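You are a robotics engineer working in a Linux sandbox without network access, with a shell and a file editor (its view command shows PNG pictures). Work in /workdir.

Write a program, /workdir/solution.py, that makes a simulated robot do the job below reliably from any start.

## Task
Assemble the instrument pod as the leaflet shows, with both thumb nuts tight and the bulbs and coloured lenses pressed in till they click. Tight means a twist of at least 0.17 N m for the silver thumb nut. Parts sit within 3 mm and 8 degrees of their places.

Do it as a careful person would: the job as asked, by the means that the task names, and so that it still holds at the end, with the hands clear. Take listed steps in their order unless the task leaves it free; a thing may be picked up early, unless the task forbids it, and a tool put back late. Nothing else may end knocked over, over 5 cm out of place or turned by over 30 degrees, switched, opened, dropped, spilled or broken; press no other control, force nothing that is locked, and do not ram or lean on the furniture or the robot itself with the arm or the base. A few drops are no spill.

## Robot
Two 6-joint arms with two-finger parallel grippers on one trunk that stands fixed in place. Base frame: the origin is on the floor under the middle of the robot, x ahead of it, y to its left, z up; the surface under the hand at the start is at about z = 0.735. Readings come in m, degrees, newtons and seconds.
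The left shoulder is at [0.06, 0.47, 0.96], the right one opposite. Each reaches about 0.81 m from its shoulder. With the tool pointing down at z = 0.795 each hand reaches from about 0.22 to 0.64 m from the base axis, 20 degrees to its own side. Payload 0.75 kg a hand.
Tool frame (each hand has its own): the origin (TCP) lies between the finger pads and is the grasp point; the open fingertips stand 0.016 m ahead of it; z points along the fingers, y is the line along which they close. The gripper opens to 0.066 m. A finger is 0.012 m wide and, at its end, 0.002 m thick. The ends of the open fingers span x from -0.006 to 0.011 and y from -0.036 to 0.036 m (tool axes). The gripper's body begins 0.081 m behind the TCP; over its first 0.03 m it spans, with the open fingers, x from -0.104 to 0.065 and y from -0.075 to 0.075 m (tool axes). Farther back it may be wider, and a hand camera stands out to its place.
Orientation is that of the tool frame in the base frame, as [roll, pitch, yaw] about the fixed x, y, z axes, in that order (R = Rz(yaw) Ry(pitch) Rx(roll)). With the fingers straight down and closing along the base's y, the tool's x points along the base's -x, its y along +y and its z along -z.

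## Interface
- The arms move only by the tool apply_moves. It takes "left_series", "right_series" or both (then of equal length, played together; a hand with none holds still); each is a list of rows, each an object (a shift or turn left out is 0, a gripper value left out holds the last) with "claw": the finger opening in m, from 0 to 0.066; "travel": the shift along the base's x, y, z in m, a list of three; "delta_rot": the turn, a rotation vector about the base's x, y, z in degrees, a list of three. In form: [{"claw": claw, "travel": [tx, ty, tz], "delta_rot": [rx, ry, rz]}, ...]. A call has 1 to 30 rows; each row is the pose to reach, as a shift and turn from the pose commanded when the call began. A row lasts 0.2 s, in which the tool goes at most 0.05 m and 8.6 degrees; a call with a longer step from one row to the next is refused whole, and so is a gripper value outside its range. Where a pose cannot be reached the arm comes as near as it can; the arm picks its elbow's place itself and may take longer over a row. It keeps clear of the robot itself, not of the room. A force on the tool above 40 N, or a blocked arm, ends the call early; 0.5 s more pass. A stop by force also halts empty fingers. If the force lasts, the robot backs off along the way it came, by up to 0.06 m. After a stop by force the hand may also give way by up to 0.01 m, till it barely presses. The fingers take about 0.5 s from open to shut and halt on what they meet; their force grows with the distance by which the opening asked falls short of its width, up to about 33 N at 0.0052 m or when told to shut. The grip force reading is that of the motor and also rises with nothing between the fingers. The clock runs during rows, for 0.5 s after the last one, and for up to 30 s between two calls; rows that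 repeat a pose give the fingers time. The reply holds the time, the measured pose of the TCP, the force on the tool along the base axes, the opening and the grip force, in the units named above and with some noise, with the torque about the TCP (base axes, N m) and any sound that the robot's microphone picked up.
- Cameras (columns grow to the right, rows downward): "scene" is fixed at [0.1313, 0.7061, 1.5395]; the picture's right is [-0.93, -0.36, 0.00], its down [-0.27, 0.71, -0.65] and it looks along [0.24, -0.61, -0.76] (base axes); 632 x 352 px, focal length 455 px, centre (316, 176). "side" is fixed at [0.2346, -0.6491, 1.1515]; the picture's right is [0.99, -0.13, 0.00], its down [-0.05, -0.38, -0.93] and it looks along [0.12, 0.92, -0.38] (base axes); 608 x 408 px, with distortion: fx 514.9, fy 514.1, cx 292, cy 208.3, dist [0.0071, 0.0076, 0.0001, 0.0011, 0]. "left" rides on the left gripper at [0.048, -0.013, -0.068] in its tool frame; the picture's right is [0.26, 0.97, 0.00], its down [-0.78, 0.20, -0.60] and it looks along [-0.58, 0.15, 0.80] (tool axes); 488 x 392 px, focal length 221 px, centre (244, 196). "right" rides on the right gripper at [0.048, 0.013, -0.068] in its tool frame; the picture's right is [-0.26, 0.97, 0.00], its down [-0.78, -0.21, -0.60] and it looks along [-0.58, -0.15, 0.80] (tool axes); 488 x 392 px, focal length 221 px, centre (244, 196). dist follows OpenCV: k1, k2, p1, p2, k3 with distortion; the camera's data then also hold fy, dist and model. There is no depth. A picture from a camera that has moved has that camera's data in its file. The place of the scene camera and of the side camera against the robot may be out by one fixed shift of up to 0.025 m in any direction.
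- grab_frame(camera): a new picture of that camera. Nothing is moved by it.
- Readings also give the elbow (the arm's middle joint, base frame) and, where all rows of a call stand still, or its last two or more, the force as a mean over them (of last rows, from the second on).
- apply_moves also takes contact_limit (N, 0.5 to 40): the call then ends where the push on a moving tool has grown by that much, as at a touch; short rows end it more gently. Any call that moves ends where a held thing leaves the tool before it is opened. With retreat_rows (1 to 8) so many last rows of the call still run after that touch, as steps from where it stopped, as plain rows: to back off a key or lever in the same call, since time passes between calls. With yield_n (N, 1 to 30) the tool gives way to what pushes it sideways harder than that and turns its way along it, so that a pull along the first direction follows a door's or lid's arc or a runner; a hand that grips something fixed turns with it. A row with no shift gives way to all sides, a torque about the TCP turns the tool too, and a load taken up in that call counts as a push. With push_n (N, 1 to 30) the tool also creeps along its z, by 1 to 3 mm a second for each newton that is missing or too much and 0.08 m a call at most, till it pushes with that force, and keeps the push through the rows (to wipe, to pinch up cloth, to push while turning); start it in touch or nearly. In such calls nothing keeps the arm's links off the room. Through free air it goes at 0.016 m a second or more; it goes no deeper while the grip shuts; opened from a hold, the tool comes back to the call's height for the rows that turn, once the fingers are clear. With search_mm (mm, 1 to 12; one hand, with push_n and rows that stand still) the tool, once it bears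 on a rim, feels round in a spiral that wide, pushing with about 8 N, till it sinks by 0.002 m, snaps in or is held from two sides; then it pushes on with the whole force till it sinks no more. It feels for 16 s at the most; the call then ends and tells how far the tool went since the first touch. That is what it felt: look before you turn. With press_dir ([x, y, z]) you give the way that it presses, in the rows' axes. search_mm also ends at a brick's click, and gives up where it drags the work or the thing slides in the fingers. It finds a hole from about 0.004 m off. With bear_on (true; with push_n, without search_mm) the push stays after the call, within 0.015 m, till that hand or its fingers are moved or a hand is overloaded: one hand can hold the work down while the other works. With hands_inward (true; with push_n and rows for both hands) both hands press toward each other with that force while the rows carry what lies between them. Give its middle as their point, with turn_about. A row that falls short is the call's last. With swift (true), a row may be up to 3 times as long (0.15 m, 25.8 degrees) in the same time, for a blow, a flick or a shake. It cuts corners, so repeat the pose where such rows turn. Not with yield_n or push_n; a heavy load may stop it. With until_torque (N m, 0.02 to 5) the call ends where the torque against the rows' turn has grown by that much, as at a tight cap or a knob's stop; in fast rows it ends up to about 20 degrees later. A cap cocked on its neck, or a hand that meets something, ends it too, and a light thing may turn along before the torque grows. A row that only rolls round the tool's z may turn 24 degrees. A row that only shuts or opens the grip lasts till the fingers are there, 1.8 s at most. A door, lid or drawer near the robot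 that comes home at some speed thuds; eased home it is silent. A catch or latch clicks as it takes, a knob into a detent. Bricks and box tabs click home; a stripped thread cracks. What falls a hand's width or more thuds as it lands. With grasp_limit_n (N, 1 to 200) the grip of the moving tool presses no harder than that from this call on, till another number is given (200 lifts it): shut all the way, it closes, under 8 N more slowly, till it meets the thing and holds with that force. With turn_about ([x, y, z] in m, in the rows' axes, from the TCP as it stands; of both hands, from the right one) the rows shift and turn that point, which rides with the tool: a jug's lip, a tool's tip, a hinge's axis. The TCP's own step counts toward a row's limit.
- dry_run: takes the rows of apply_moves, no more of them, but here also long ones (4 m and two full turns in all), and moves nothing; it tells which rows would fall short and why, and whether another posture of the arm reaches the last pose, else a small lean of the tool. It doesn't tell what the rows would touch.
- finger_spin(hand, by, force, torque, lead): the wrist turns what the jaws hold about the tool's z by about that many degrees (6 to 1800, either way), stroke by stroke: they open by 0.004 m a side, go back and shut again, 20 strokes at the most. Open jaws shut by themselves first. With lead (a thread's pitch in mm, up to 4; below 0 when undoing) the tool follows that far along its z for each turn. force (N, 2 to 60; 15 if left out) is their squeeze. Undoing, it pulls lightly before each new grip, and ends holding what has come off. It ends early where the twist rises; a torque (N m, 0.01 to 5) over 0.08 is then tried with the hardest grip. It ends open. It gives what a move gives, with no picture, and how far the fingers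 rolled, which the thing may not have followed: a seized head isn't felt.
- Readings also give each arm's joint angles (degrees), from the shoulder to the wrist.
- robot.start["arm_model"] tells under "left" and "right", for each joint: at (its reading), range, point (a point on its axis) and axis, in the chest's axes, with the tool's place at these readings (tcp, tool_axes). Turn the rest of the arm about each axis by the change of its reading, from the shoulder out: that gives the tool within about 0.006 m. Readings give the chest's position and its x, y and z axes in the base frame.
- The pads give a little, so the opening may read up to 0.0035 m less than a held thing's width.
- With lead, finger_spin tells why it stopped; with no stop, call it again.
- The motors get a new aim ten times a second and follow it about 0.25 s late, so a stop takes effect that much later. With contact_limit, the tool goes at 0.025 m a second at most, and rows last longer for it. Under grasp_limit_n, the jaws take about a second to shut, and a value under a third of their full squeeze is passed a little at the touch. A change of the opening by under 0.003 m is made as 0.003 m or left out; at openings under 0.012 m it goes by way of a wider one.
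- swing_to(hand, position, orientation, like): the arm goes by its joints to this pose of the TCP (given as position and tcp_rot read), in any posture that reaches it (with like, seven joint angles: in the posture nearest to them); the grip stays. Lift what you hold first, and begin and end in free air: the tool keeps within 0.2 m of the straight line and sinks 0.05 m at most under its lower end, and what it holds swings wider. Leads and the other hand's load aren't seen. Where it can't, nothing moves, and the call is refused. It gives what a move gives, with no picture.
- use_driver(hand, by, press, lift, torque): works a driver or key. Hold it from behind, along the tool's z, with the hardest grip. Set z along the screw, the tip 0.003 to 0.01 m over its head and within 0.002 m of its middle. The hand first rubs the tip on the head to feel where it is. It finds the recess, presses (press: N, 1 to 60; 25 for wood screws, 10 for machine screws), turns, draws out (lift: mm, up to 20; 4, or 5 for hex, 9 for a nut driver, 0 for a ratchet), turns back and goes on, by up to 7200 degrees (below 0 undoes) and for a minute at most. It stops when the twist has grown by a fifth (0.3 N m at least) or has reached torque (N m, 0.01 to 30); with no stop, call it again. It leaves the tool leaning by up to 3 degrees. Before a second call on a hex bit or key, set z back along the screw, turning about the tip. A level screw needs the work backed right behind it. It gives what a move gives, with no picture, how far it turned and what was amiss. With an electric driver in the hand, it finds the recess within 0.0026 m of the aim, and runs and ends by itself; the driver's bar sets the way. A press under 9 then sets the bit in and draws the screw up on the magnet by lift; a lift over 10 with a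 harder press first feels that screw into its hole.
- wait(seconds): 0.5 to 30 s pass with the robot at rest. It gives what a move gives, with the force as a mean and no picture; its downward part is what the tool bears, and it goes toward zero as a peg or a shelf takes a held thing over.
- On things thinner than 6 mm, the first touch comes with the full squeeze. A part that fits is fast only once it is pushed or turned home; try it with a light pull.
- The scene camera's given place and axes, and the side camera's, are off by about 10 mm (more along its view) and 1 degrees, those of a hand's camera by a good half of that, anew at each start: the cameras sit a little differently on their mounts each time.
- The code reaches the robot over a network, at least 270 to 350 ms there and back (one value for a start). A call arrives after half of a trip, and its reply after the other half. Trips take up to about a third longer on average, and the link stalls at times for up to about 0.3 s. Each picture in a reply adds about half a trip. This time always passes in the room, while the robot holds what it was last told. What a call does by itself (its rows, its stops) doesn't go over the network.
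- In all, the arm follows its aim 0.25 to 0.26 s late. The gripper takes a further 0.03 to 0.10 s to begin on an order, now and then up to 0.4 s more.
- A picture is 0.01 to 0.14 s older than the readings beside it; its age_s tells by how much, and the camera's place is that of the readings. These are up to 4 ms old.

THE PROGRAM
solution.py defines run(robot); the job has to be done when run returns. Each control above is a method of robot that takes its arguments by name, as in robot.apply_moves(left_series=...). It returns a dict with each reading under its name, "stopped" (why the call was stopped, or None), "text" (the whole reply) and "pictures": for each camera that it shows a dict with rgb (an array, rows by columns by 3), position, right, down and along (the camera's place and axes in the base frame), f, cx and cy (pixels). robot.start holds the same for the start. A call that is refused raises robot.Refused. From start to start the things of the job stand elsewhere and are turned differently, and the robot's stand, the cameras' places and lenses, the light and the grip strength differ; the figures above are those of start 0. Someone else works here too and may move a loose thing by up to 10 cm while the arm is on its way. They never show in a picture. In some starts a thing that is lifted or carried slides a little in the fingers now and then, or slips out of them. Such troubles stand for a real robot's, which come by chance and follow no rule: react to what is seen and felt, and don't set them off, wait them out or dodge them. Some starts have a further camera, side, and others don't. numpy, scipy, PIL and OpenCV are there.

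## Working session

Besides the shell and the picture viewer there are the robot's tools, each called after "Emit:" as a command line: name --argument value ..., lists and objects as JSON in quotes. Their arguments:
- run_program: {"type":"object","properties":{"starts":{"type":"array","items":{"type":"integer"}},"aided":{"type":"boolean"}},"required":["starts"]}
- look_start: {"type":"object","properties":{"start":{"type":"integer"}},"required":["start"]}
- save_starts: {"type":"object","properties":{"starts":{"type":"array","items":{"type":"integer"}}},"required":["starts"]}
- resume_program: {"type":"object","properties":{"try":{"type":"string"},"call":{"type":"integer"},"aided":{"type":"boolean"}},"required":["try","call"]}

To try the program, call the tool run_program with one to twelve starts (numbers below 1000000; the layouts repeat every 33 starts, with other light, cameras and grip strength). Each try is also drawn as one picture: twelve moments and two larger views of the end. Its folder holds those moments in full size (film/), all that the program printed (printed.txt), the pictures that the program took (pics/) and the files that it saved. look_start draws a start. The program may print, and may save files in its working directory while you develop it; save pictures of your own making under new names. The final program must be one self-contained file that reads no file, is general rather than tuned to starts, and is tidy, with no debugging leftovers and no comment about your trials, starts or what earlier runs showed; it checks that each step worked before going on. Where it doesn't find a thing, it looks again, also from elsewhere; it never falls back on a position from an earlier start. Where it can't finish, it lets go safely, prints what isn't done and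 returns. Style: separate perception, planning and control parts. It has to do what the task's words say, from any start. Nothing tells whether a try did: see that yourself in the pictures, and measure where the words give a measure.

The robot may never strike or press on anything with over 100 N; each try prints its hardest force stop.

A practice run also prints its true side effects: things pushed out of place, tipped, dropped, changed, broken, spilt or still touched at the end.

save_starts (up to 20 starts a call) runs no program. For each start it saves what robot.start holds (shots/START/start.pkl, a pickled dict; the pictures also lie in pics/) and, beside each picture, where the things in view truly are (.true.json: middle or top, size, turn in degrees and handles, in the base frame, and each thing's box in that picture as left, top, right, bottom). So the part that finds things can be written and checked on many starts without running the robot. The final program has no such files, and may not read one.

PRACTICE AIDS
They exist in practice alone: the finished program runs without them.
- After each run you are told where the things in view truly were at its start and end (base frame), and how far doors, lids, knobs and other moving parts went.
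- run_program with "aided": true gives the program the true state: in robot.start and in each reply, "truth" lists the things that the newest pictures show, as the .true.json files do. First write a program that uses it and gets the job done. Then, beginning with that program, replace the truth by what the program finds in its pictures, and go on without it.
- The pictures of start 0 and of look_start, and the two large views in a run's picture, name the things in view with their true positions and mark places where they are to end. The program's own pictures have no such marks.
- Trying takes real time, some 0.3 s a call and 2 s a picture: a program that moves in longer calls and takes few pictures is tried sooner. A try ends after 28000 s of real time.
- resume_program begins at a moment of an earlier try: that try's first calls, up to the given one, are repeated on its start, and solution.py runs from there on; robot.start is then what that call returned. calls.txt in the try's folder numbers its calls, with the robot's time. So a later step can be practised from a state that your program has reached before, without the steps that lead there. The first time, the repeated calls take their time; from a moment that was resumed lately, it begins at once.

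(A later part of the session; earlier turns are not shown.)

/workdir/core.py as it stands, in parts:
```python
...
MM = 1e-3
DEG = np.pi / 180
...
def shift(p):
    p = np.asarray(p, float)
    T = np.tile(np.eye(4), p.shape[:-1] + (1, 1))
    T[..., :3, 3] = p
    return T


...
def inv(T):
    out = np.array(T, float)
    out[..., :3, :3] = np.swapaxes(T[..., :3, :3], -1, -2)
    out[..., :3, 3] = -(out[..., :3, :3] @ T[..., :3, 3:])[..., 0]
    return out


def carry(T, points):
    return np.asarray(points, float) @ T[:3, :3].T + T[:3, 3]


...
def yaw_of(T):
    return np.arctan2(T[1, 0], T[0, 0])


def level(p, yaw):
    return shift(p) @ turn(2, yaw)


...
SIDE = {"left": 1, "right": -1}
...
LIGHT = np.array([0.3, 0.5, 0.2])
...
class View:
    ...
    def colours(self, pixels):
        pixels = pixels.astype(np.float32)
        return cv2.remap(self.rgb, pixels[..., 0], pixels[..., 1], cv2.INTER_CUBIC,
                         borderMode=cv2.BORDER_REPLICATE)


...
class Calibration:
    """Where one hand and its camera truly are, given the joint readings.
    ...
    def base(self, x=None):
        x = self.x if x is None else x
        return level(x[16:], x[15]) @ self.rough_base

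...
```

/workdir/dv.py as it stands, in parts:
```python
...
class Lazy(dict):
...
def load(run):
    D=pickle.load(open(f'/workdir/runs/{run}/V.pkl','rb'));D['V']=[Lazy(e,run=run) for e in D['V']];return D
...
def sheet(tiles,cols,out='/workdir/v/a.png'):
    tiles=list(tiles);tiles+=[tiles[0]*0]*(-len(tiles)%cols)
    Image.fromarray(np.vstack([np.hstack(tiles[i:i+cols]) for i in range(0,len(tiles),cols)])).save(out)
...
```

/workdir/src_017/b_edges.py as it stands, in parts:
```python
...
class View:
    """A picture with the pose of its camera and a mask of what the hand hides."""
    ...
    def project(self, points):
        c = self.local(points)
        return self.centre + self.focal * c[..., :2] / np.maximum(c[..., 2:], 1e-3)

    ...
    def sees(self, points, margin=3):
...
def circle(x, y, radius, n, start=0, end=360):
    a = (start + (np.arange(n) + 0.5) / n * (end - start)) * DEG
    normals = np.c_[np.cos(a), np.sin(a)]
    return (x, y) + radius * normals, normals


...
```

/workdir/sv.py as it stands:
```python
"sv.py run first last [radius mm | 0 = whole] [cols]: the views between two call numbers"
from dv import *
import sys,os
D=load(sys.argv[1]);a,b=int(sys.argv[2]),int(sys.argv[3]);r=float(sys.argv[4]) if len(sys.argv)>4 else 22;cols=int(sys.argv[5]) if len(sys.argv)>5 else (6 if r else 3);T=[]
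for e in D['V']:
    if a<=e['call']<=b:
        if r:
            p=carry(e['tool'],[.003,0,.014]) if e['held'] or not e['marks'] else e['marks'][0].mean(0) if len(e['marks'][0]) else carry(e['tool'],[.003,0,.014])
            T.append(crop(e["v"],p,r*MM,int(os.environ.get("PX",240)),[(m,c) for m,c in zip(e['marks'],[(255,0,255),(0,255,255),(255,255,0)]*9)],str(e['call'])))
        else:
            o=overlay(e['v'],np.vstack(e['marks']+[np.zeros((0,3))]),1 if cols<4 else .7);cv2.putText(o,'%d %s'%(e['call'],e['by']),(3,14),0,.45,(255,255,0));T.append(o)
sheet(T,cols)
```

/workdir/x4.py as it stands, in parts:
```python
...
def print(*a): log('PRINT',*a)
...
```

View /workdir/v/a.png

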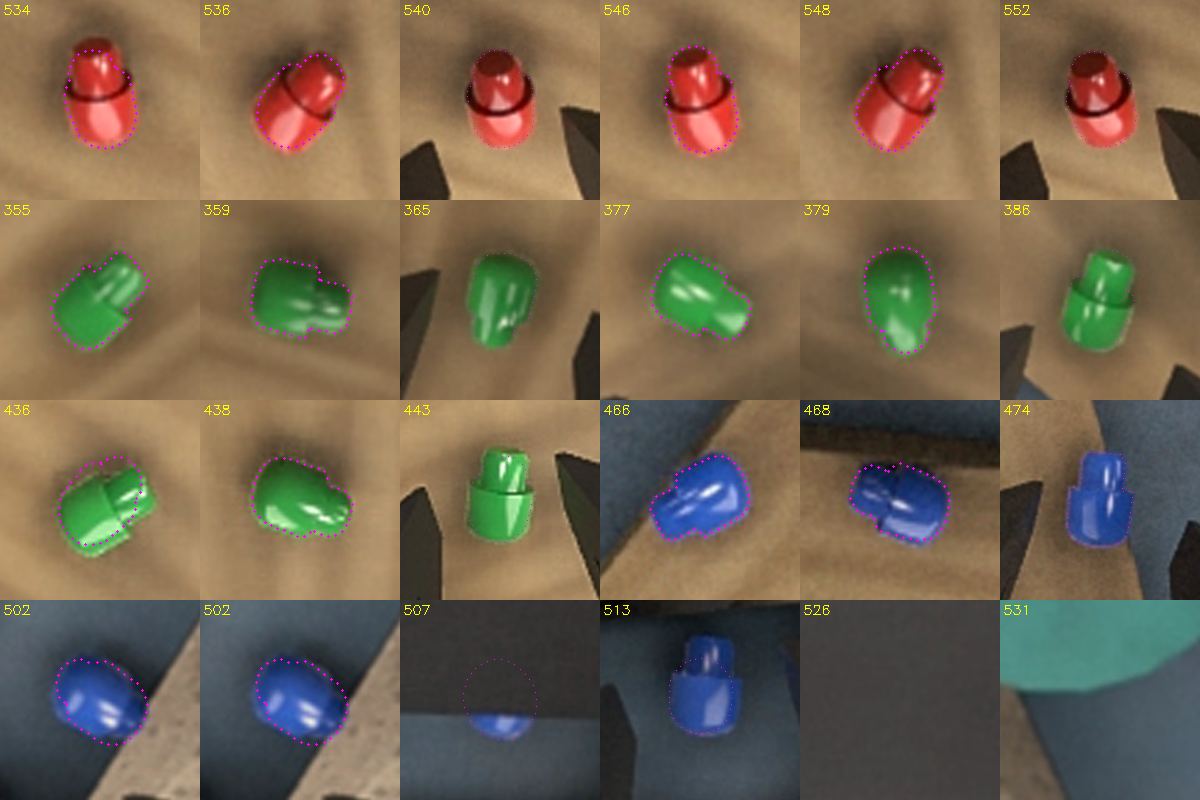

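```bash
cd /workdir && sed -n 1,400p src/d_calibration.py; sed -n 1,80p src/b_edges.py
```

```text
# ======================================================================================
# Perception: top views, fitting a shape to pictures, and calibration of the arms
# ======================================================================================

@dataclass
class Grid:
    """A top view of the world: rows run along x and columns along y."""
    x: tuple
    y: tuple
    step: float

    def points(self, z):
        x, y = np.meshgrid(np.arange(*self.x, self.step), np.arange(*self.y, self.step), indexing="ij")
        return np.stack([x, y, np.full_like(x, z)], -1)

    def place(self, row, column):
        return np.array([self.x[0] + row * self.step, self.y[0] + column * self.step])


def top_view(view, grid, z):
    """The picture laid on the plane at height z, and how sharply it shows each cell (0 if not at all)."""
    points = grid.points(z)
    ray = view.eye - points
    distance = np.linalg.norm(ray, axis=-1)
    sharpness = view.sees(points) * np.maximum(ray[..., 2] / distance - 0.4, 0) / distance ** 2
    return view.colours(np.clip(view.project(points), -1, 2000)), sharpness


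def mosaic(views, grid, z, feature):
    """A feature of the colours, averaged over the pictures on the plane at height z."""
    total = weight = 0
    for view in views:
        rgb, sharpness = top_view(view, grid, z)
        total, weight = total + feature(rgb) * sharpness[..., None], weight + sharpness
    return (total / (weight[..., None] + 1e-6)).astype(np.float32)


def box_distance(points, x, y, half_x, half_y, corner=0):
    """Signed distance (mm) of points (m) from a level rectangle with round corners (mm)."""
    d = abs(points[..., :2] / MM - (x, y)) - (half_x - corner, half_y - corner)
    return np.linalg.norm(np.maximum(d, 0), axis=-1) + np.minimum(d.max(-1), 0) - corner


def floor_height(points):
    return np.where(box_distance(points, *BOARD) < 0, 0, TABLE_Z)


def best_placement(image, grid, pattern, radius, yaws):
    """The level pose at which a pattern (a function of points in its own frame) matches a top view best."""
    n = int(radius / grid.step)
    span = (-n * grid.step, (n + 0.5) * grid.step)
    local = Grid(span, span, grid.step).points(0)
    padded = cv2.copyMakeBorder(image, n, n, n, n, cv2.BORDER_CONSTANT)
    best = (-np.inf, None)
    for yaw in yaws:
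        template = pattern(carry(turn(2, -yaw), local)).astype(np.float32)
        score = cv2.matchTemplate(padded, template, cv2.TM_CCORR) / abs(template).sum()
        cell = np.unravel_index(score.argmax(), score.shape)
        if score[cell] > best[0]:
            best = (score[cell], level([*grid.place(*cell), 0], yaw))
    return best


def ramp(value, low, high):
    return np.clip((value - low) / (high - low), 0, 1)


def warmth(rgb):
    return (rgb[..., 0] - rgb[..., 2]) / (rgb[..., 0] + rgb[..., 2] + 20)


def find_board(views):
    """Rough pose of the wooden board, with the dark pod on it, on the blue table; None if it isn't there."""
    wood = np.median(np.concatenate([v.rgb[~v.hidden & (warmth(v.rgb) > 0.1)] for v in views]) @ LIGHT)

    def feature(rgb):
        dark = ramp(rgb @ LIGHT / wood, 0.6, 0.45)
        return np.stack([(2 * ramp(warmth(rgb), 0, -0.1) - 1) * (1 - dark), dark], -1)

    def pattern(p):
        d = box_distance(p, *BOARD)
        bare = (d < 0) & (box_distance(p, 58, 0, 105, 115) > 0)
        return np.stack([(d > 0) * (d < 40) - 1.0 * bare, 1.5 * (box_distance(p, *POD_OUTLINE) < 0) - bare], -1)

    grid = Grid((-0.3, 0.4), (-0.6, 0.6), 0.004)
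    score, pose = best_placement(mosaic(views, grid, 0, feature), grid, pattern, 0.38, np.arange(-16, 17, 2) * DEG)
    return pose if score > 0.15 else None


def wood_colour(views):
    grid = Grid((-0.11, 0.15), (-0.29, 0.29), 0.006)
    bare = box_distance(grid.points(0), 58, 0, 115, 125) > 0
    tops = [top_view(view, grid, 0) for view in views]
    return np.median(np.concatenate([rgb[(seen > 0) & bare & (warmth(rgb) > 0.1)] for rgb, seen in tops]), 0)


def spread(metres, radians):
    """Information matrix of a pose that is known to within these lengths and angles."""
    return np.diag(np.r_[np.broadcast_to(metres, 3), np.broadcast_to(radians, 3)] ** -2.0)


def fit_shape(views, edges_for, pose, prior, reaches, middle=(0, 0, 0)):
    """Moves a shape until its edges lie on those in the pictures; edges_for(view, pose, reach) gives them."""
    start = pose
    for reach in reaches:
        found = [match_edges(v, edges_for(v, pose, reach), reach) for v in views]
        centre = carry(pose, middle)
        step, information = robust_step(
            np.vstack([m.rows(centre) for m in found]), np.concatenate([m.offset for m in found]),
            np.concatenate([m.weight for m in found]), reach / 4, prior, untwist(start @ inv(pose), centre))
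        pose = twist(step, centre) @ pose
    return Fit(pose, information, sum(m.good() for m in found), sum(m.expected for m in found))


@dataclass
class Fit:
    pose: np.ndarray
    information: np.ndarray
    good: int
    expected: int

    @property
    def share(self):
        return self.good / max(self.expected, 1)


def from_above(view, edges):
    """Leaves out what is seen at a grazing angle, where edges crowd and hide each other."""
    return edges.only(unit(view.eye - edges.points)[:, 2] > 0.42)


def rigid(edges):
    return lambda view, pose, reach: from_above(view, edges.moved(pose))


def fit_camera(view, pod_pose, prior, reaches):
    """The camera's pose from the edges of the board and of the pod, which may have slid on it."""
    start, view = view.pose, View(**vars(view))
    for k, reach in enumerate(reaches):
        fixed, loose = (match_edges(view, from_above(view, e), reach) for e in (BOARD_EDGES, POD_EDGES.moved(pod_pose)))
        A = np.block([[-fixed.rows(view.eye), np.zeros((len(fixed.index), 3))],
                      [-loose.rows(view.eye), loose.rows(pod_pose[:3, 3])[:, [0, 1, 5]]]])
        hold = np.zeros((9, 9))
        hold[:6, :6] = prior
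        hold[6:, 6:] = np.diag(np.array([1 * MM, 1 * MM, 0.5 * DEG]) ** -2.0) * (1 if reach > 3 else 0.01)
        step, information = robust_step(A, np.r_[fixed.offset, loose.offset], np.r_[fixed.weight, loose.weight],
                                        reach / 4, hold, np.r_[gap(view.pose, start), 0, 0, 0])
        view.pose = twist(step[:6], view.eye) @ view.pose
        pod_pose = twist(np.r_[step[6:8], 0, 0, 0, step[8]], pod_pose[:3, 3]) @ pod_pose
    slide = information[:6, 6:]
    own = information[:6, :6] - slide @ np.linalg.solve(information[6:, 6:] + hold[6:, 6:], slide.T)
    return Fit(view.pose, own, fixed.good() + loose.good(), fixed.expected + loose.expected)


USUAL_BASE = shift([-0.39, -0.03, -0.745])


class Calibration:
    """Where one hand and its camera truly are, given the joint readings.

    The unknowns are the camera's seat on the hand (6), offsets of the joints after the first (5), the give
    of four joints under the arm's weight, and the turn (1) and shift (3) of the arm's base.
    """
    UNCERTAINTY = np.r_[[7 * MM] * 3, np.array([1, 1, 1, 1, 1, 3, 3, 3, 1.5, 1.5, 1.5, 1.5, 4]) * DEG, [25 * MM] * 3]
    SCATTER = np.linalg.inv(spread(0.3 * MM, 0.06 * DEG))

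    def __init__(self, hand, mount, rough_base):
        self.hand, self.nominal_mount, self.rough_base = hand, mount, rough_base
        self.x = np.zeros(len(self.UNCERTAINTY))
        self.sightings = []

    def offsets(self, q, x):
        give = weight_levers(self.hand, q)[..., 1:] * x[11:15]
        return np.r_[0, x[6:11]] + give @ np.eye(4, 6, 1)

    def base(self, x=None):
        x = self.x if x is None else x
        return level(x[16:], x[15]) @ self.rough_base

    def tool(self, q, x=None):
        x = self.x if x is None else x
        return self.base(x) @ forward(self.hand, q + self.offsets(q, x))

    def mount(self, x=None):
        return twist((self.x if x is None else x)[:6], self.nominal_mount[:3, 3]) @ self.nominal_mount

    def joints(self, T, bend):
        """The joint readings at which the tool truly has the pose T."""
        q = inverse(self.hand, inv(self.base()) @ T, bend)
        return q - self.offsets(q - np.r_[0, self.x[6:11]], self.x)

    def wrist_bend(self, q):
        return q[..., 4] + self.x[9]

    def shoulder(self):
        return carry(self.base(), shoulder(self.hand))

    def add(self, q, fit):
        """Takes in a fitted camera pose: in the world at the joint readings q, or on the hand if q is None."""
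        information = fit.information @ np.linalg.inv(np.eye(6) + self.SCATTER @ fit.information)
        values, vectors = np.linalg.eigh((information + information.T) / 2)
        self.sightings.append((q, fit.pose, np.sqrt(np.maximum(values, 0))[:, None] * vectors.T))
        for _ in range(3):
            errors = self.errors(self.x)
            weight = 1 / np.sqrt(1 + (errors ** 2).sum(1, keepdims=True) / max(25, np.median((errors ** 2).sum(1))))
            steps = np.diag(self.UNCERTAINTY * 1e-4)
            J = np.stack([((self.errors(self.x + s) - errors) * weight).ravel() * 1e4 for s in steps], 1)
            self.x = self.x - self.UNCERTAINTY * np.linalg.solve(
                J.T @ J + np.eye(len(self.x)), J.T @ (errors * weight).ravel() + self.x / self.UNCERTAINTY)

    def errors(self, x):
        in_world = np.array([q is not None for q, _, _ in self.sightings])
        tools = np.tile(np.eye(4), (len(in_world), 1, 1))
        if in_world.any():
            tools[in_world] = self.tool(np.array([q for q, _, _ in self.sightings if q is not None]), x)
        cameras, seen = tools @ self.mount(x), np.array([pose for _, pose, _ in self.sightings])
        turns = Rotation.from_matrix((cameras @ inv(seen))[:, :3, :3]).as_rotvec()
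        gaps = np.hstack([cameras[:, :3, 3] - seen[:, :3, 3], turns])
        return np.einsum("nij,nj->ni", np.array([w for _, _, w in self.sightings]), gaps)


def fit_mount(view, opening):
    """The camera's pose on the hand, from a view (posed in the tool frame) of the open fingertips."""
    edges = finger_edges(opening)
    guesses = itertools.product((0, -7 * MM, 7 * MM), (0, -7 * MM, 7 * MM), (0, -9 * MM, 9 * MM))
    fits = []
    for guess in guesses:
        fits.append(fit_shape([view], lambda _, pose, __: edges.moved(pose), shift(guess), spread(10 * MM, DEG),
                              (20, 14, 10, 7, 5, 3, 2, 2)))
        if fits[-1].share > 0.9:
            break
    fit = max(fits, key=lambda f: f.share)
    pose = inv(fit.pose) @ view.pose
    lever = np.eye(6)
    lever[:3, 3:] = np.cross(np.eye(3), pose[:3, 3])
    return Fit(pose, lever.T @ fit.information @ lever, fit.good, fit.expected)


# ======================================================================================
# Perception: cameras and edge measurement
# ======================================================================================

LIGHT = np.array([0.3, 0.5, 0.2])
WARM = np.array([1.0, 0.0, -1.0])
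RED = np.array([1.0, -0.5, -0.5])
GREEN = np.array([-0.6, 1.1, -0.5])
BLUE = np.array([-0.5, -0.5, 1.0])


@dataclass
class View:
    """A picture with the pose of its camera and a mask of what the hand hides."""
    rgb: np.ndarray
    focal: float
    centre: np.ndarray
    pose: np.ndarray
    hidden: np.ndarray = None

    @property
    def eye(self):
        return self.pose[:3, 3]

    def local(self, points):
        return (np.asarray(points) - self.eye) @ self.pose[:3, :3]

    def project(self, points):
        c = self.local(points)
        return self.centre + self.focal * c[..., :2] / np.maximum(c[..., 2:], 1e-3)

    def rays(self, pixels):
        c = (np.asarray(pixels, float) - self.centre) / self.focal
        return np.concatenate([c, np.ones_like(c[..., :1])], -1) @ self.pose[:3, :3].T

    def on_plane(self, pixels, z):
        d = self.rays(pixels)
        return self.eye + d * (z - self.eye[2]) / np.minimum(d[..., 2:], -1e-3)

    def sees(self, points, margin=3):
        uv = self.project(points)
        size = np.array(self.rgb.shape[1::-1])
        inside = np.all((uv > margin) & (uv < size - 1 - margin), -1) & (self.local(points)[..., 2] > 0.01)
        if self.hidden is None:
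            return inside
        u, v = np.moveaxis(np.clip(uv, 0, size - 1).astype(int), -1, 0)
        return inside & ~self.hidden[v, u]

    def colours(self, pixels):
        pixels = pixels.astype(np.float32)
        return cv2.remap(self.rgb, pixels[..., 0], pixels[..., 1], cv2.INTER_CUBIC,
                         borderMode=cv2.BORDER_REPLICATE)


@dataclass
class Edges:
    """Samples along the edges of a thing. Crossing an edge along its normal, the colour mix falls.

    facing is +1 or -1 for samples that count only where the normal points to or away from the camera.
    """
    points: np.ndarray
    tangents: np.ndarray
    normals: np.ndarray
    mix: np.ndarray
    facing: np.ndarray

    def moved(self, T):
        R = T[:3, :3].T
        return Edges(carry(T, self.points), self.tangents @ R, self.normals @ R, self.mix, self.facing)

    def only(self, keep):
        return Edges(*(a[keep] for a in vars(self).values()))

    def __add__(self, other):
        return Edges(*(np.concatenate(p) for p in zip(vars(self).values(), vars(other).values())))


def joined(parts):
```

```bash
cd /workdir && sed -n 80,180p src/b_edges.py; cat > a.py <<'E'
from dv import *
T=[]
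for run,calls in(('020_start28',(129,195)),('020_start1',(128,203,208)),('020_start8',(507,))):
    D=load(run)
    for cl in calls:
        e=min(D['V'],key=lambda e:abs(e['call']-cl));x,rb,nm=D['cal'][e['h']=='right'];c=Calibration(e['h'],nm,rb);c.x=x
        y=np.arange(-.7,.7,.004);o=np.clip(e['v'].rgb,0,255).astype(np.uint8)
        for (X_,Z_),col in(((.17,.833),(255,0,255)),((.17,.745),(0,255,255)),((.16,.833),(255,255,0))):
            P=carry(c.base(),np.c_[np.full(len(y),X_),y,np.full(len(y),Z_)]);w=View(o,221.3,e['v'].centre,e['v'].pose)
            for u in w.project(P[w.sees(P)]): cv2.circle(o,tuple(np.round(u).astype(int)),1,col,-1)
        T.append(cv2.resize(o,None,fx=.8,fy=.8,interpolation=cv2.INTER_AREA))
sheet(T,3)
E
python3 a.py
```

```text
def joined(parts):
    return sum(parts[1:], parts[0])


def flat_edges(outline, z, mix, facing=0):
    """Edges of a level outline (mm) at height z (mm); the colour mix is higher inside it."""
    points, normals = (np.c_[a, np.zeros(len(a))] for a in outline)
    n = len(points)
    return Edges((points + z * Z) * MM, np.cross(Z, normals), normals, np.tile(mix, (n, 1)), np.full(n, facing))


def line_edges(a, b, normal, mix, n):
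    """Edges along a straight line from a to b (mm)."""
    a, b = np.array(a, float), np.array(b, float)
    points = a + (b - a) * (np.arange(n)[:, None] + 0.5) / n
    return Edges(points * MM, *(np.tile(v, (n, 1)) for v in (unit(b - a), normal, mix)), np.zeros(n))


def circle(x, y, radius, n, start=0, end=360):
    a = (start + (np.arange(n) + 0.5) / n * (end - start)) * DEG
    normals = np.c_[np.cos(a), np.sin(a)]
    return (x, y) + radius * normals, normals


def rounded_box(x, y, half_x, half_y, corner, step):
    """Outline of a rectangle with round corners, sampled about every step."""
    pieces = []
    for sign in (1, -1):
        for axis, (across, along) in enumerate(((half_x, half_y), (half_y, half_x))):
            n = max(1, round(2 * (along - corner) / step))
            t = ((np.arange(n) + 0.5) / n * 2 - 1) * (along - corner)
            normal = sign * np.eye(2)[axis]
            pieces.append((across * normal + t[:, None] * np.eye(2)[1 - axis], np.tile(normal, (n, 1))))
    for k, (sx, sy) in enumerate(((1, 1), (-1, 1), (-1, -1), (1, -1))):
        pieces.append(circle(sx * (half_x - corner), sy * (half_y - corner), corner,
                             int(1.6 * corner / step), 90 * k, 90 * k + 90))
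    return np.vstack([p for p, _ in pieces]) + (x, y), np.vstack([n for _, n in pieces])


@dataclass
class Matches:
    """Edge samples matched in a picture: how far off each is (px), and how a shift would change that."""
    index: np.ndarray
    points: np.ndarray
    offset: np.ndarray
    slope: np.ndarray
    weight: np.ndarray
    expected: int

    def rows(self, centre):
        """Change of each sample's place across its edge for a twist about the centre."""
        return np.hstack([self.slope, np.cross(self.points - centre, self.slope)])

    def good(self, within=0.8):
        return int((abs(self.offset) < within).sum())

    def share(self, within=0.8):
        return self.good(within) / max(self.expected, 1)


def match_edges(view, edges, reach, least=2.5):
    """Looks for each edge sample within reach (px) of where it is expected."""
    front = ((view.eye - edges.points) * edges.normals).sum(1)
    index = np.flatnonzero(view.sees(edges.points) & (edges.facing * front >= 0))
    if not len(index):
        return Matches(index, np.zeros((0, 3)), np.zeros(0), np.zeros((0, 3)), np.zeros(0), 0)
    e = edges.only(index)
    uv = view.project(e.points)
    across = unit(view.project(e.points + 1e-4 * e.tangents) - uv)[:, ::-1] * (1, -1)
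    across *= np.sign(((view.project(e.points + 1e-4 * e.normals) - uv) * across).sum(1))[:, None]
    s = np.arange(-reach - 2, reach + 2.01, 0.5)
    profile = (view.colours(uv[:, None] + across[:, None] * s[:, None]) * e.mix[:, None]).sum(2)
    fall = -2 * gaussian_filter1d(profile, 2 * max(0.6, reach / 5), axis=1, order=1)
    peak = (fall >= np.roll(fall, 1, 1)) & (fall > np.roll(fall, -1, 1)) & (abs(s) < reach + 1)
    score = fall * peak * np.exp(-0.5 * (s / (0.8 * reach)) ** 2)
    k, n = np.clip(score.argmax(1), 1, len(s) - 2), np.arange(len(uv))
    before, top, after = fall[n, k - 1], fall[n, k], fall[n, k + 1]
    offset = s[k] + 0.25 * (before - after) / np.minimum(before - 2 * top + after, -1e-6)
    keep = (score[n, k] > 0) & (top > least)
    depth = view.local(e.points)[:, 2:]
    slope = np.c_[across * view.focal, -((uv - view.centre) * across).sum(1)] / depth @ view.pose[:3, :3].T
    return Matches(index[keep], e.points[keep], offset[keep], slope[keep],
                   np.minimum(top[keep] / 10, 1), len(index))


def robust_step(A, offset, weight, scale, prior, pull):
    """Weighted least squares that discounts outliers; prior is an information matrix pulling to pull."""
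    step = np.zeros(A.shape[1])
    for width in (2 * scale, scale, scale):
        w = weight / (1 + ((offset - A @ step) / width) ** 2) / EDGE_NOISE ** 2
        information = A.T @ (A * w[:, None])
        step = np.linalg.solve(information + prior, A.T @ (w * offset) + prior @ pull)
    return step, information


EDGE_NOISE = 0.7
```

View /workdir/v/a.png

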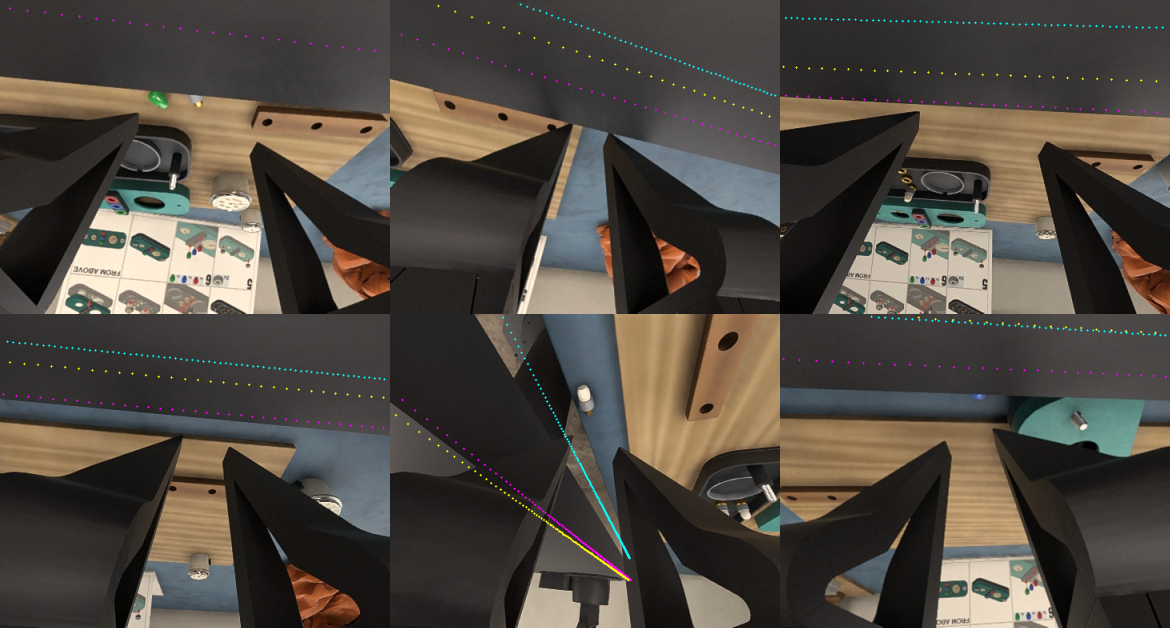

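```bash
cd /workdir && cat > a.py <<'E'
from dv import *
y=np.arange(-.55,.55,.006)
for s in (24,28,1,9,8,11,5,26):
  D=load('020_start%d'%s)
  for k,h in enumerate(SIDE):
    x,rb,nm=D['cal'][k];c=Calibration(h,nm,rb);c.x=x;B=c.base()
    V=[Lazy(e)['v'] for e in D['survey'] if e['h']==h]+[e['v'] for e in D['V'] if e['h']==h and 'look_at' in e['by']][13:60]
    XS=np.arange(.15,.21,.002);ZS=np.arange(.81,.87,.002);S=np.zeros((len(XS),len(ZS)));n=0
    for v in V:
        e=carry(inv(B),v.eye)
        if e[0]>.2 or e[2]<.85: continue
        n+=1;g=cv2.GaussianBlur(v.rgb@LIGHT.astype(np.float32),(0,0),1);w=View(g,v.focal,v.centre,v.pose,v.hidden)
        for i,X_ in enumerate(XS):
            P=np.stack(np.broadcast_arrays(X_,y[None],ZS[:,None]),-1);A=carry(B,P-[.0012,0,.0]);Bq=carry(B,P+[.0012,0,.0])
            a,b=w.colours(w.project(A)),w.colours(w.project(Bq));S[i]+=(np.clip(b-a,0,40)*(a<85)*w.sees(A)).sum(1)
    i,j=np.unravel_index(S.argmax(),S.shape);print(s,h,n,'%.3f %.3f'%(XS[i],ZS[j]),'x at .84: %.3f'%XS[S[:,15].argmax()],'base',B[:3,3]/MM,'%.1f'%(yaw_of(B)/DEG))
  b=[t for n,p,y_,t in D['things'] if 'board' in n][0];W=inv(level([*b['centre'][:2],.745],(b['yaw']+90)*DEG)@shift([-.02,0,0]));print('   true base',W[:3,3]/MM,'%.1f'%(yaw_of(W)/DEG))
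E
python3 a.py
```

```text
24 left 2 0.182 0.816 x at .84: 0.190 base [-308.1   -67.52 -746.51] -2.3
24 right 2 0.172 0.810 x at .84: 0.202 base [-299.14  -71.31 -744.77] -4.1
   true base [-312.1   -69.71 -745.  ] -3.0
28 left 14 0.184 0.836 x at .84: 0.182 base [-327.53   38.19 -743.89] -2.1
28 right 3 0.184 0.822 x at .84: 0.194 base [-317.64   38.78 -746.1 ] -1.7
   true base [-316.39   37.88 -745.  ] -1.0
1 left 22 0.190 0.814 x at .84: 0.174 base [-357.18   31.11 -747.3 ] 0.5
1 right 10 0.188 0.850 x at .84: 0.198 base [-369.25   32.15 -743.45] 0.7
   true base [-365.   30. -745.] 0.0
9 left 0 0.150 0.810 x at .84: 0.150 base [-401.33   81.98 -746.07] 0.9
9 right 0 0.150 0.810 x at .84: 0.150 base [-425.03   81.14 -745.04] -0.1
   true base [-415.   80. -745.] 0.0
8 left 11 0.198 0.812 x at .84: 0.182 base [-365.97 -119.3  -746.98] 0.5
8 right 3 0.190 0.828 x at .84: 0.184 base [-365.5  -119.85 -744.69] 0.2
   true base [-365. -120. -745.] 0.0
11 left 0 0.150 0.810 x at .84: 0.150 base [-410.27 -154.1  -746.34] 1.6
11 right 1 0.178 0.810 x at .84: 0.182 base [-402.4  -151.95 -742.24] 1.9
   true base [-410.42 -151.53 -745.  ] 1.0
5 left 0 0.150 0.810 x at .84: 0.150 base [-486.77 -161.91 -744.8 ] -2.3
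5 right 0 0.150 0.810 x at .84: 0.150 base [-485.05 -160.85 -741.91] -2.0
   true base [-481.05 -164.61 -745.  ] -2.0
26 left 4 0.206 0.814 x at .84: 0.196 base [-396.1   -50.45 -744.38] 2.0
26 right 1 0.186 0.824 x at .84: 0.186 base [-415.69  -46.68 -744.63] 1.5
   true base [-406.22  -48.45 -745.  ] 1.0
```

```bash
cd /workdir && for s in 7 26 0; do echo == $s; grep -E "NUT|TEAM|FAILED in tighten|heard|stopped" runs/020_start$s/log.txt | cut -c1-190 | awk '/through/ && /until 0.12/ {n++; last=$0; next} {if(last!=""){print "   ...",n,last;last="";n=0} print}' | head -34; done
```

```text
== 7
[140 230s] TEAM 0 0 108 [-24 -90 40]
   ... 9 [205 449s]   NUT until 0.12 through from 148 hand -59.2 z 58.8 tq [-0.23 -0.23 0.11] w 23.6 [-0 1 0] | yaw 80 z 44 pod 0 [2 -2]
[212 475s]    > apply_moves stopped in row 29 (left hand): the torque grew by the amount asked; the commanded pose is now the measured one stopped in row 29 (left hand): the torque grew by t
[213 475s]   NUT until 0.12 STOP from 148 hand -59.3 z 58.9 tq [-0.14 -0.12 0.03] w 23.2 [-1 1 -0] | yaw -136 z 44 pod 1 [-0 -2]
[222 503s]   NUT until 0.30 through from 154 hand 102.7 z 59.4 tq [0.20 0.07 0.11] w 23.6 [4 -4 2] | yaw -172 z 44 pod -5 [-4 -3]
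[227 512s]    > apply_moves stopped in row 3 (left hand): the torque grew by the amount asked; the commanded pose is now the measured one stopped in row 3 (left hand): the torque grew by the
[228 512s]   NUT until 0.12 STOP from 148 hand 149.8 z 59.7 tq [-0.19 -0.23 -0.22] w 23.2 [-2 1 -0] | yaw -176 z 44 pod -2 [-2 -3]
[236 532s]   NUT until 0.30 through from 154 hand 102.8 z 58.7 tq [-0.04 -0.09 0.22] w 23.6 [1 -2 -0] | yaw 143 z 43 pod -5 [-4 -3]
[241 541s]    > apply_moves stopped in row 3 (left hand): the torque grew by the amount asked; the commanded pose is now the measured one stopped in row 3 (left hand): the torque grew by the
[242 541s]   NUT until 0.12 STOP from 148 hand 150.4 z 60.0 tq [-0.17 -0.13 -0.18] w 23.6 [-2 1 1] | yaw 143 z 44 pod -1 [-0 -2]
[248 557s]    > apply_moves stopped in row 23 (left hand): the held thing left the tool; the commanded pose is now the measured one stopped in row 23 (left hand): the held thing left the too
[249 557s]   NUT until 0.30 STOP from 154 hand 111.1 z 59.3 tq [-0.09 -0.06 0.11] w 0.0 [-1 1 -2] | yaw 141 z 44 pod -13 [3 14]
[253 564s]   FAILED in tighten the fingers slipped off the thumb nut
[253 564s] TEAM 0 0 108 [-20 -91 40]
[263 580s]   FAILED in tighten the pod has moved
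[332 693s] TEAM 1 0 108 [43 98 40]
   ... 10 [405 931s]   NUT until 0.12 through from -111 hand 41.8 z 58.9 tq [-0.09 0.03 0.06] w 23.2 [-3 -3 0] | yaw -103 z 44 pod -14 [3 14]
[410 947s]    > apply_moves stopped in row 7 (right hand): the torque grew by the amount asked; the commanded pose is now the measured one stopped in row 7 (right hand): the torque grew by t
[411 947s]   NUT until 0.12 STOP from -111 hand -147.3 z 59.9 tq [0.13 -0.11 -0.22] w 23.2 [-3 -6 -0] | yaw -147 z 44 pod -14 [3 14]
[419 965s]    > apply_moves stopped in row 16 (right hand): the held thing left the tool; the commanded pose is now the measured one stopped in row 16 (right hand): the held thing left the t
[420 965s]   NUT until 0.30 STOP from -105 hand -133.6 z 57.0 tq [0.04 -0.06 0.02] w 0.0 [-5 -10 0] | yaw -153 z 44 pod -21 [-1 22]
[424 972s]   FAILED in tighten the fingers slipped off the thumb nut
[424 972s] TEAM 1 0 108 [44 97 40]
[440 998s]    > apply_moves stopped in row 3 (right hand): the torque grew by the amount asked; the commanded pose is now the measured one stopped in row 3 (right hand): the torque grew by t
[441 998s]   NUT until 0.12 STOP from -109 hand -105.2 z 59.5 tq [-0.09 -0.02 -0.24] w 23.2 [1 2 0] | yaw -156 z 44 pod -22 [-3 23]
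[447 1011s]    > apply_moves stopped in row 11 (right hand): the held thing left the tool; the commanded pose is now the measured one stopped in row 11 (right hand): the held thing left the 
[448 1011s]   NUT until 0.30 STOP from -103 hand -120.9 z 58.5 tq [0.07 -0.04 -0.05] w 0.0 [-5 -10 0] | yaw -156 z 44 pod -32 [-11 32]
[452 1018s]   FAILED in tighten the fingers slipped off the thumb nut
[489 1074s]    > apply_moves None heard: snap
[572 1212s]    > apply_moves None heard: snap
[655 1355s]    > apply_moves None heard: snap
== 26
[155 260s] TEAM 0 0 108 [23 -90 40]
   ... 10 [226 495s]   NUT until 0.12 through from 147 hand -60.7 z 57.9 tq [-0.13 -0.22 0.08] w 23.5 [-0 0 -1] | yaw 46 z 44 pod -1 [0 -1]
[231 508s]    > apply_moves stopped in row 3 (left hand): the torque grew by the amount asked; the commanded pose is now the measured one stopped in row 3 (left hand): the torque grew by the
[232 508s]   NUT until 0.12 STOP from 147 hand 147.4 z 59.6 tq [-0.03 0.08 -0.22] w 23.5 [1 -1 3] | yaw 46 z 44 pod -1 [0 -1]
[239 526s]   NUT until 0.30 through from 153 hand 102.0 z 58.8 tq [-0.19 -0.09 0.16] w 23.5 [-3 3 1] | yaw 41 z 44 pod -45 [-65 31]
[244 538s]    > apply_moves stopped in row 11 (left hand): the torque grew by the amount asked; the commanded pose is now the measured one stopped in row 11 (left hand): the torque grew by t
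[245 538s]   NUT until 0.12 STOP from 147 hand 83.6 z 59.9 tq [-0.10 -0.02 -0.14] w 23.3 [-1 1 0] | yaw 31 z 45 pod 255 [-89 115]
[253 559s]   NUT until 0.30 through from 153 hand 101.7 z 58.6 tq [0.04 0.12 0.15] w 22.9 [5 -6 1] | yaw 30 z 44 pod 251 [-99 121]
[258 569s]    > apply_moves stopped in row 5 (left hand): the held thing left the tool; the commanded pose is now the measured one stopped in row 5 (left hand): the held thing left the tool;
[259 569s]   NUT until 0.12 STOP from 147 hand 127.7 z 58.6 tq [-0.04 0.03 -0.03] w 0.0 [-0 0 -1] | yaw 30 z 44 pod 238 [-106 115]
[263 576s]   FAILED in tighten the fingers slipped off the thumb nut
[263 576s] TEAM 0 0 108 [23 -90 40]
[279 599s]   FAILED in tighten the pod was not found
== 0
[135 214s] TEAM 0 0 108 [-19 -88 39]
   ... 9 [202 422s]   NUT until 0.12 through from 154 hand -54.0 z 59.0 tq [-0.08 -0.22 0.02] w 23.5 [-1 0 1] | yaw 22 z 44 pod -1 [-0 2]
[208 444s]    > apply_moves stopped in row 27 (left hand): the torque grew by the amount asked; the commanded pose is now the measured one stopped in row 27 (left hand): the torque grew by t
[209 444s]   NUT until 0.12 STOP from 154 hand -52.2 z 58.4 tq [-0.09 -0.13 -0.15] w 23.7 [-1 -0 -1] | yaw 167 z 44 pod -1 [1 2]
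[216 466s]   NUT until 0.30 through from 160 hand 108.3 z 59.9 tq [0.11 0.05 0.06] w 23.3 [1 -2 1] | yaw 127 z 44 pod -6 [-7 2]
[221 475s]    > apply_moves stopped in row 3 (left hand): the torque grew by the amount asked; the commanded pose is now the measured one stopped in row 3 (left hand): the torque grew by the
[222 475s]   NUT until 0.12 STOP from 154 hand 153.3 z 59.0 tq [-0.10 -0.16 -0.16] w 23.3 [-1 0 -1] | yaw 127 z 44 pod 1 [3 1]
[228 486s]    > apply_moves stopped in row 8 (left hand): the torque grew by the amount asked; the commanded pose is now the measured one stopped in row 8 (left hand): the torque grew by the
[229 486s]   NUT until 0.30 STOP from 160 hand 148.6 z 58.2 tq [-0.09 -0.20 -0.10] w 23.3 [-1 0 1] | yaw 127 z 44 pod -7 [-9 0]
[275 554s] TEAM 1 15 60 [26 74 38]
   ... 18 [402 848s]   NUT until 0.12 through from -159 hand 89.0 z 59.3 tq [0.00 -0.14 -0.05] w 23.7 [-0 2 1] | yaw -167 z 44 pod -7 [-8 2]
[407 859s]    > apply_moves stopped in row 4 (right hand): the torque grew by the amount asked; the commanded pose is now the measured one stopped in row 4 (right hand): the torque grew by t
[408 859s]   NUT until 0.12 STOP from -159 hand -178.1 z 59.8 tq [0.01 0.04 -0.25] w 23.3 [-2 -1 -0] | yaw 168 z 44 pod -8 [-9 1]
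[415 877s]   NUT until 0.30 through from -153 hand 156.4 z 58.8 tq [0.01 0.01 0.32] w 23.5 [-1 0 -1] | yaw 167 z 44 pod -18 [4 3]
[424 893s]   FAILED in tighten the fingers missed the thumb nut
[424 893s] TEAM 1 15 60 [27 73 38]
[434 907s]   FAILED in tighten the pod has moved
[466 954s]    > apply_moves None heard: snap
[526 1052s]    > apply_moves None heard: snap
[597 1172s]    > apply_moves None heard: snap
```

```bash
cd /workdir && head -4 runs/020_start0/log.txt | cut -c1-200; head -4 runs/020_start7/log.txt | cut -c1-200; awk -F'[][ ]' '$2>=425 && $2<=445' runs/020_start32/log.txt | cut -c1-170; grep -E "NUT|FAILED in tigh" runs/020_start32/log.txt | tail -5 | cut -c1-170;  python3 sv.py 020_start7 28 45 0 3
```

```text
[27 33s] calibrated left 13 [1 2 1 1 0 2 7 3 4 8 2 1 4 3]
[34 42s] PRINT Trying again: the right camera's pictures did not match the board
[60 73s] calibrated right 13 [1 2 3 3 10 6 2 4 5 4 1 4 9 6]
[60 73s]   pod 0.51/578 [0.9 -0.4 -0.5 -0.5 -0.6 0.2]
[27 35s] calibrated left 13 [1 2 2 5 1 2 3 1 4 3 1 2 2 2]
[34 44s] PRINT Trying again: the right camera's pictures did not match the board
[60 77s] calibrated right 13 [1 3 1 2 3 3 2 3 2 2 2 1 3 6]
[60 77s]   pod 0.93/1022 [0.1 -0.3 -0.2 -0.2 -0.0 -0.2]
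[430 831s]   pick share 0.89 [-2.9 -0.4 0.0 -0.0 0.0 0.4]
[433 838s]   settle [-2.1 -0.3 -0.5 -0.0 0.3 0.0]
[435 842s]    > apply_moves None heard: thud, thud
[436 842s]   held 0.82/27 [0.4 0.1 1.5 -0.1 0.0 0.1] open 11.6
[437 843s] REFUSED swing_to it found no way there; nothing moved
[439 850s] REFUSED swing_to it found no way there; nothing moved
[442 858s]   held 0.97/34 [0.2 0.1 -1.2 -0.0 -0.1 -0.0] open 11.6
[442 858s]   pod 0.03/3 [6.1 6.8 -0.1 -0.0 0.0 3.5]
[442 858s] REFUSED swing_to it found no way there; nothing moved
[444 865s]   pod 0.09/20 [2.0 3.0 -0.4 -0.0 0.0 -3.7]
[235 500s]   NUT until 0.12 STOP from 144 hand 147.2 z 59.5 tq [-0.10 -0.02 -0.13] w 23.6 [-1 2 -0] | yaw 90 z 44 pod 0 [-2 0]
[242 520s]   NUT until 0.30 through from 150 hand 98.9 z 57.6 tq [-0.27 -0.10 0.07] w 23.6 [2 -1 0] | yaw 82 z 44 pod -40 [-59 23]
[248 532s]   NUT until 0.12 STOP from 144 hand 65.1 z 56.4 tq [0.03 -0.08 0.05] w 0.0 [-3 3 0] | yaw 78 z 44 pod 248 [-68 118]
[252 539s]   FAILED in tighten the fingers slipped off the thumb nut
[267 562s]   FAILED in tighten the pod was not found
```

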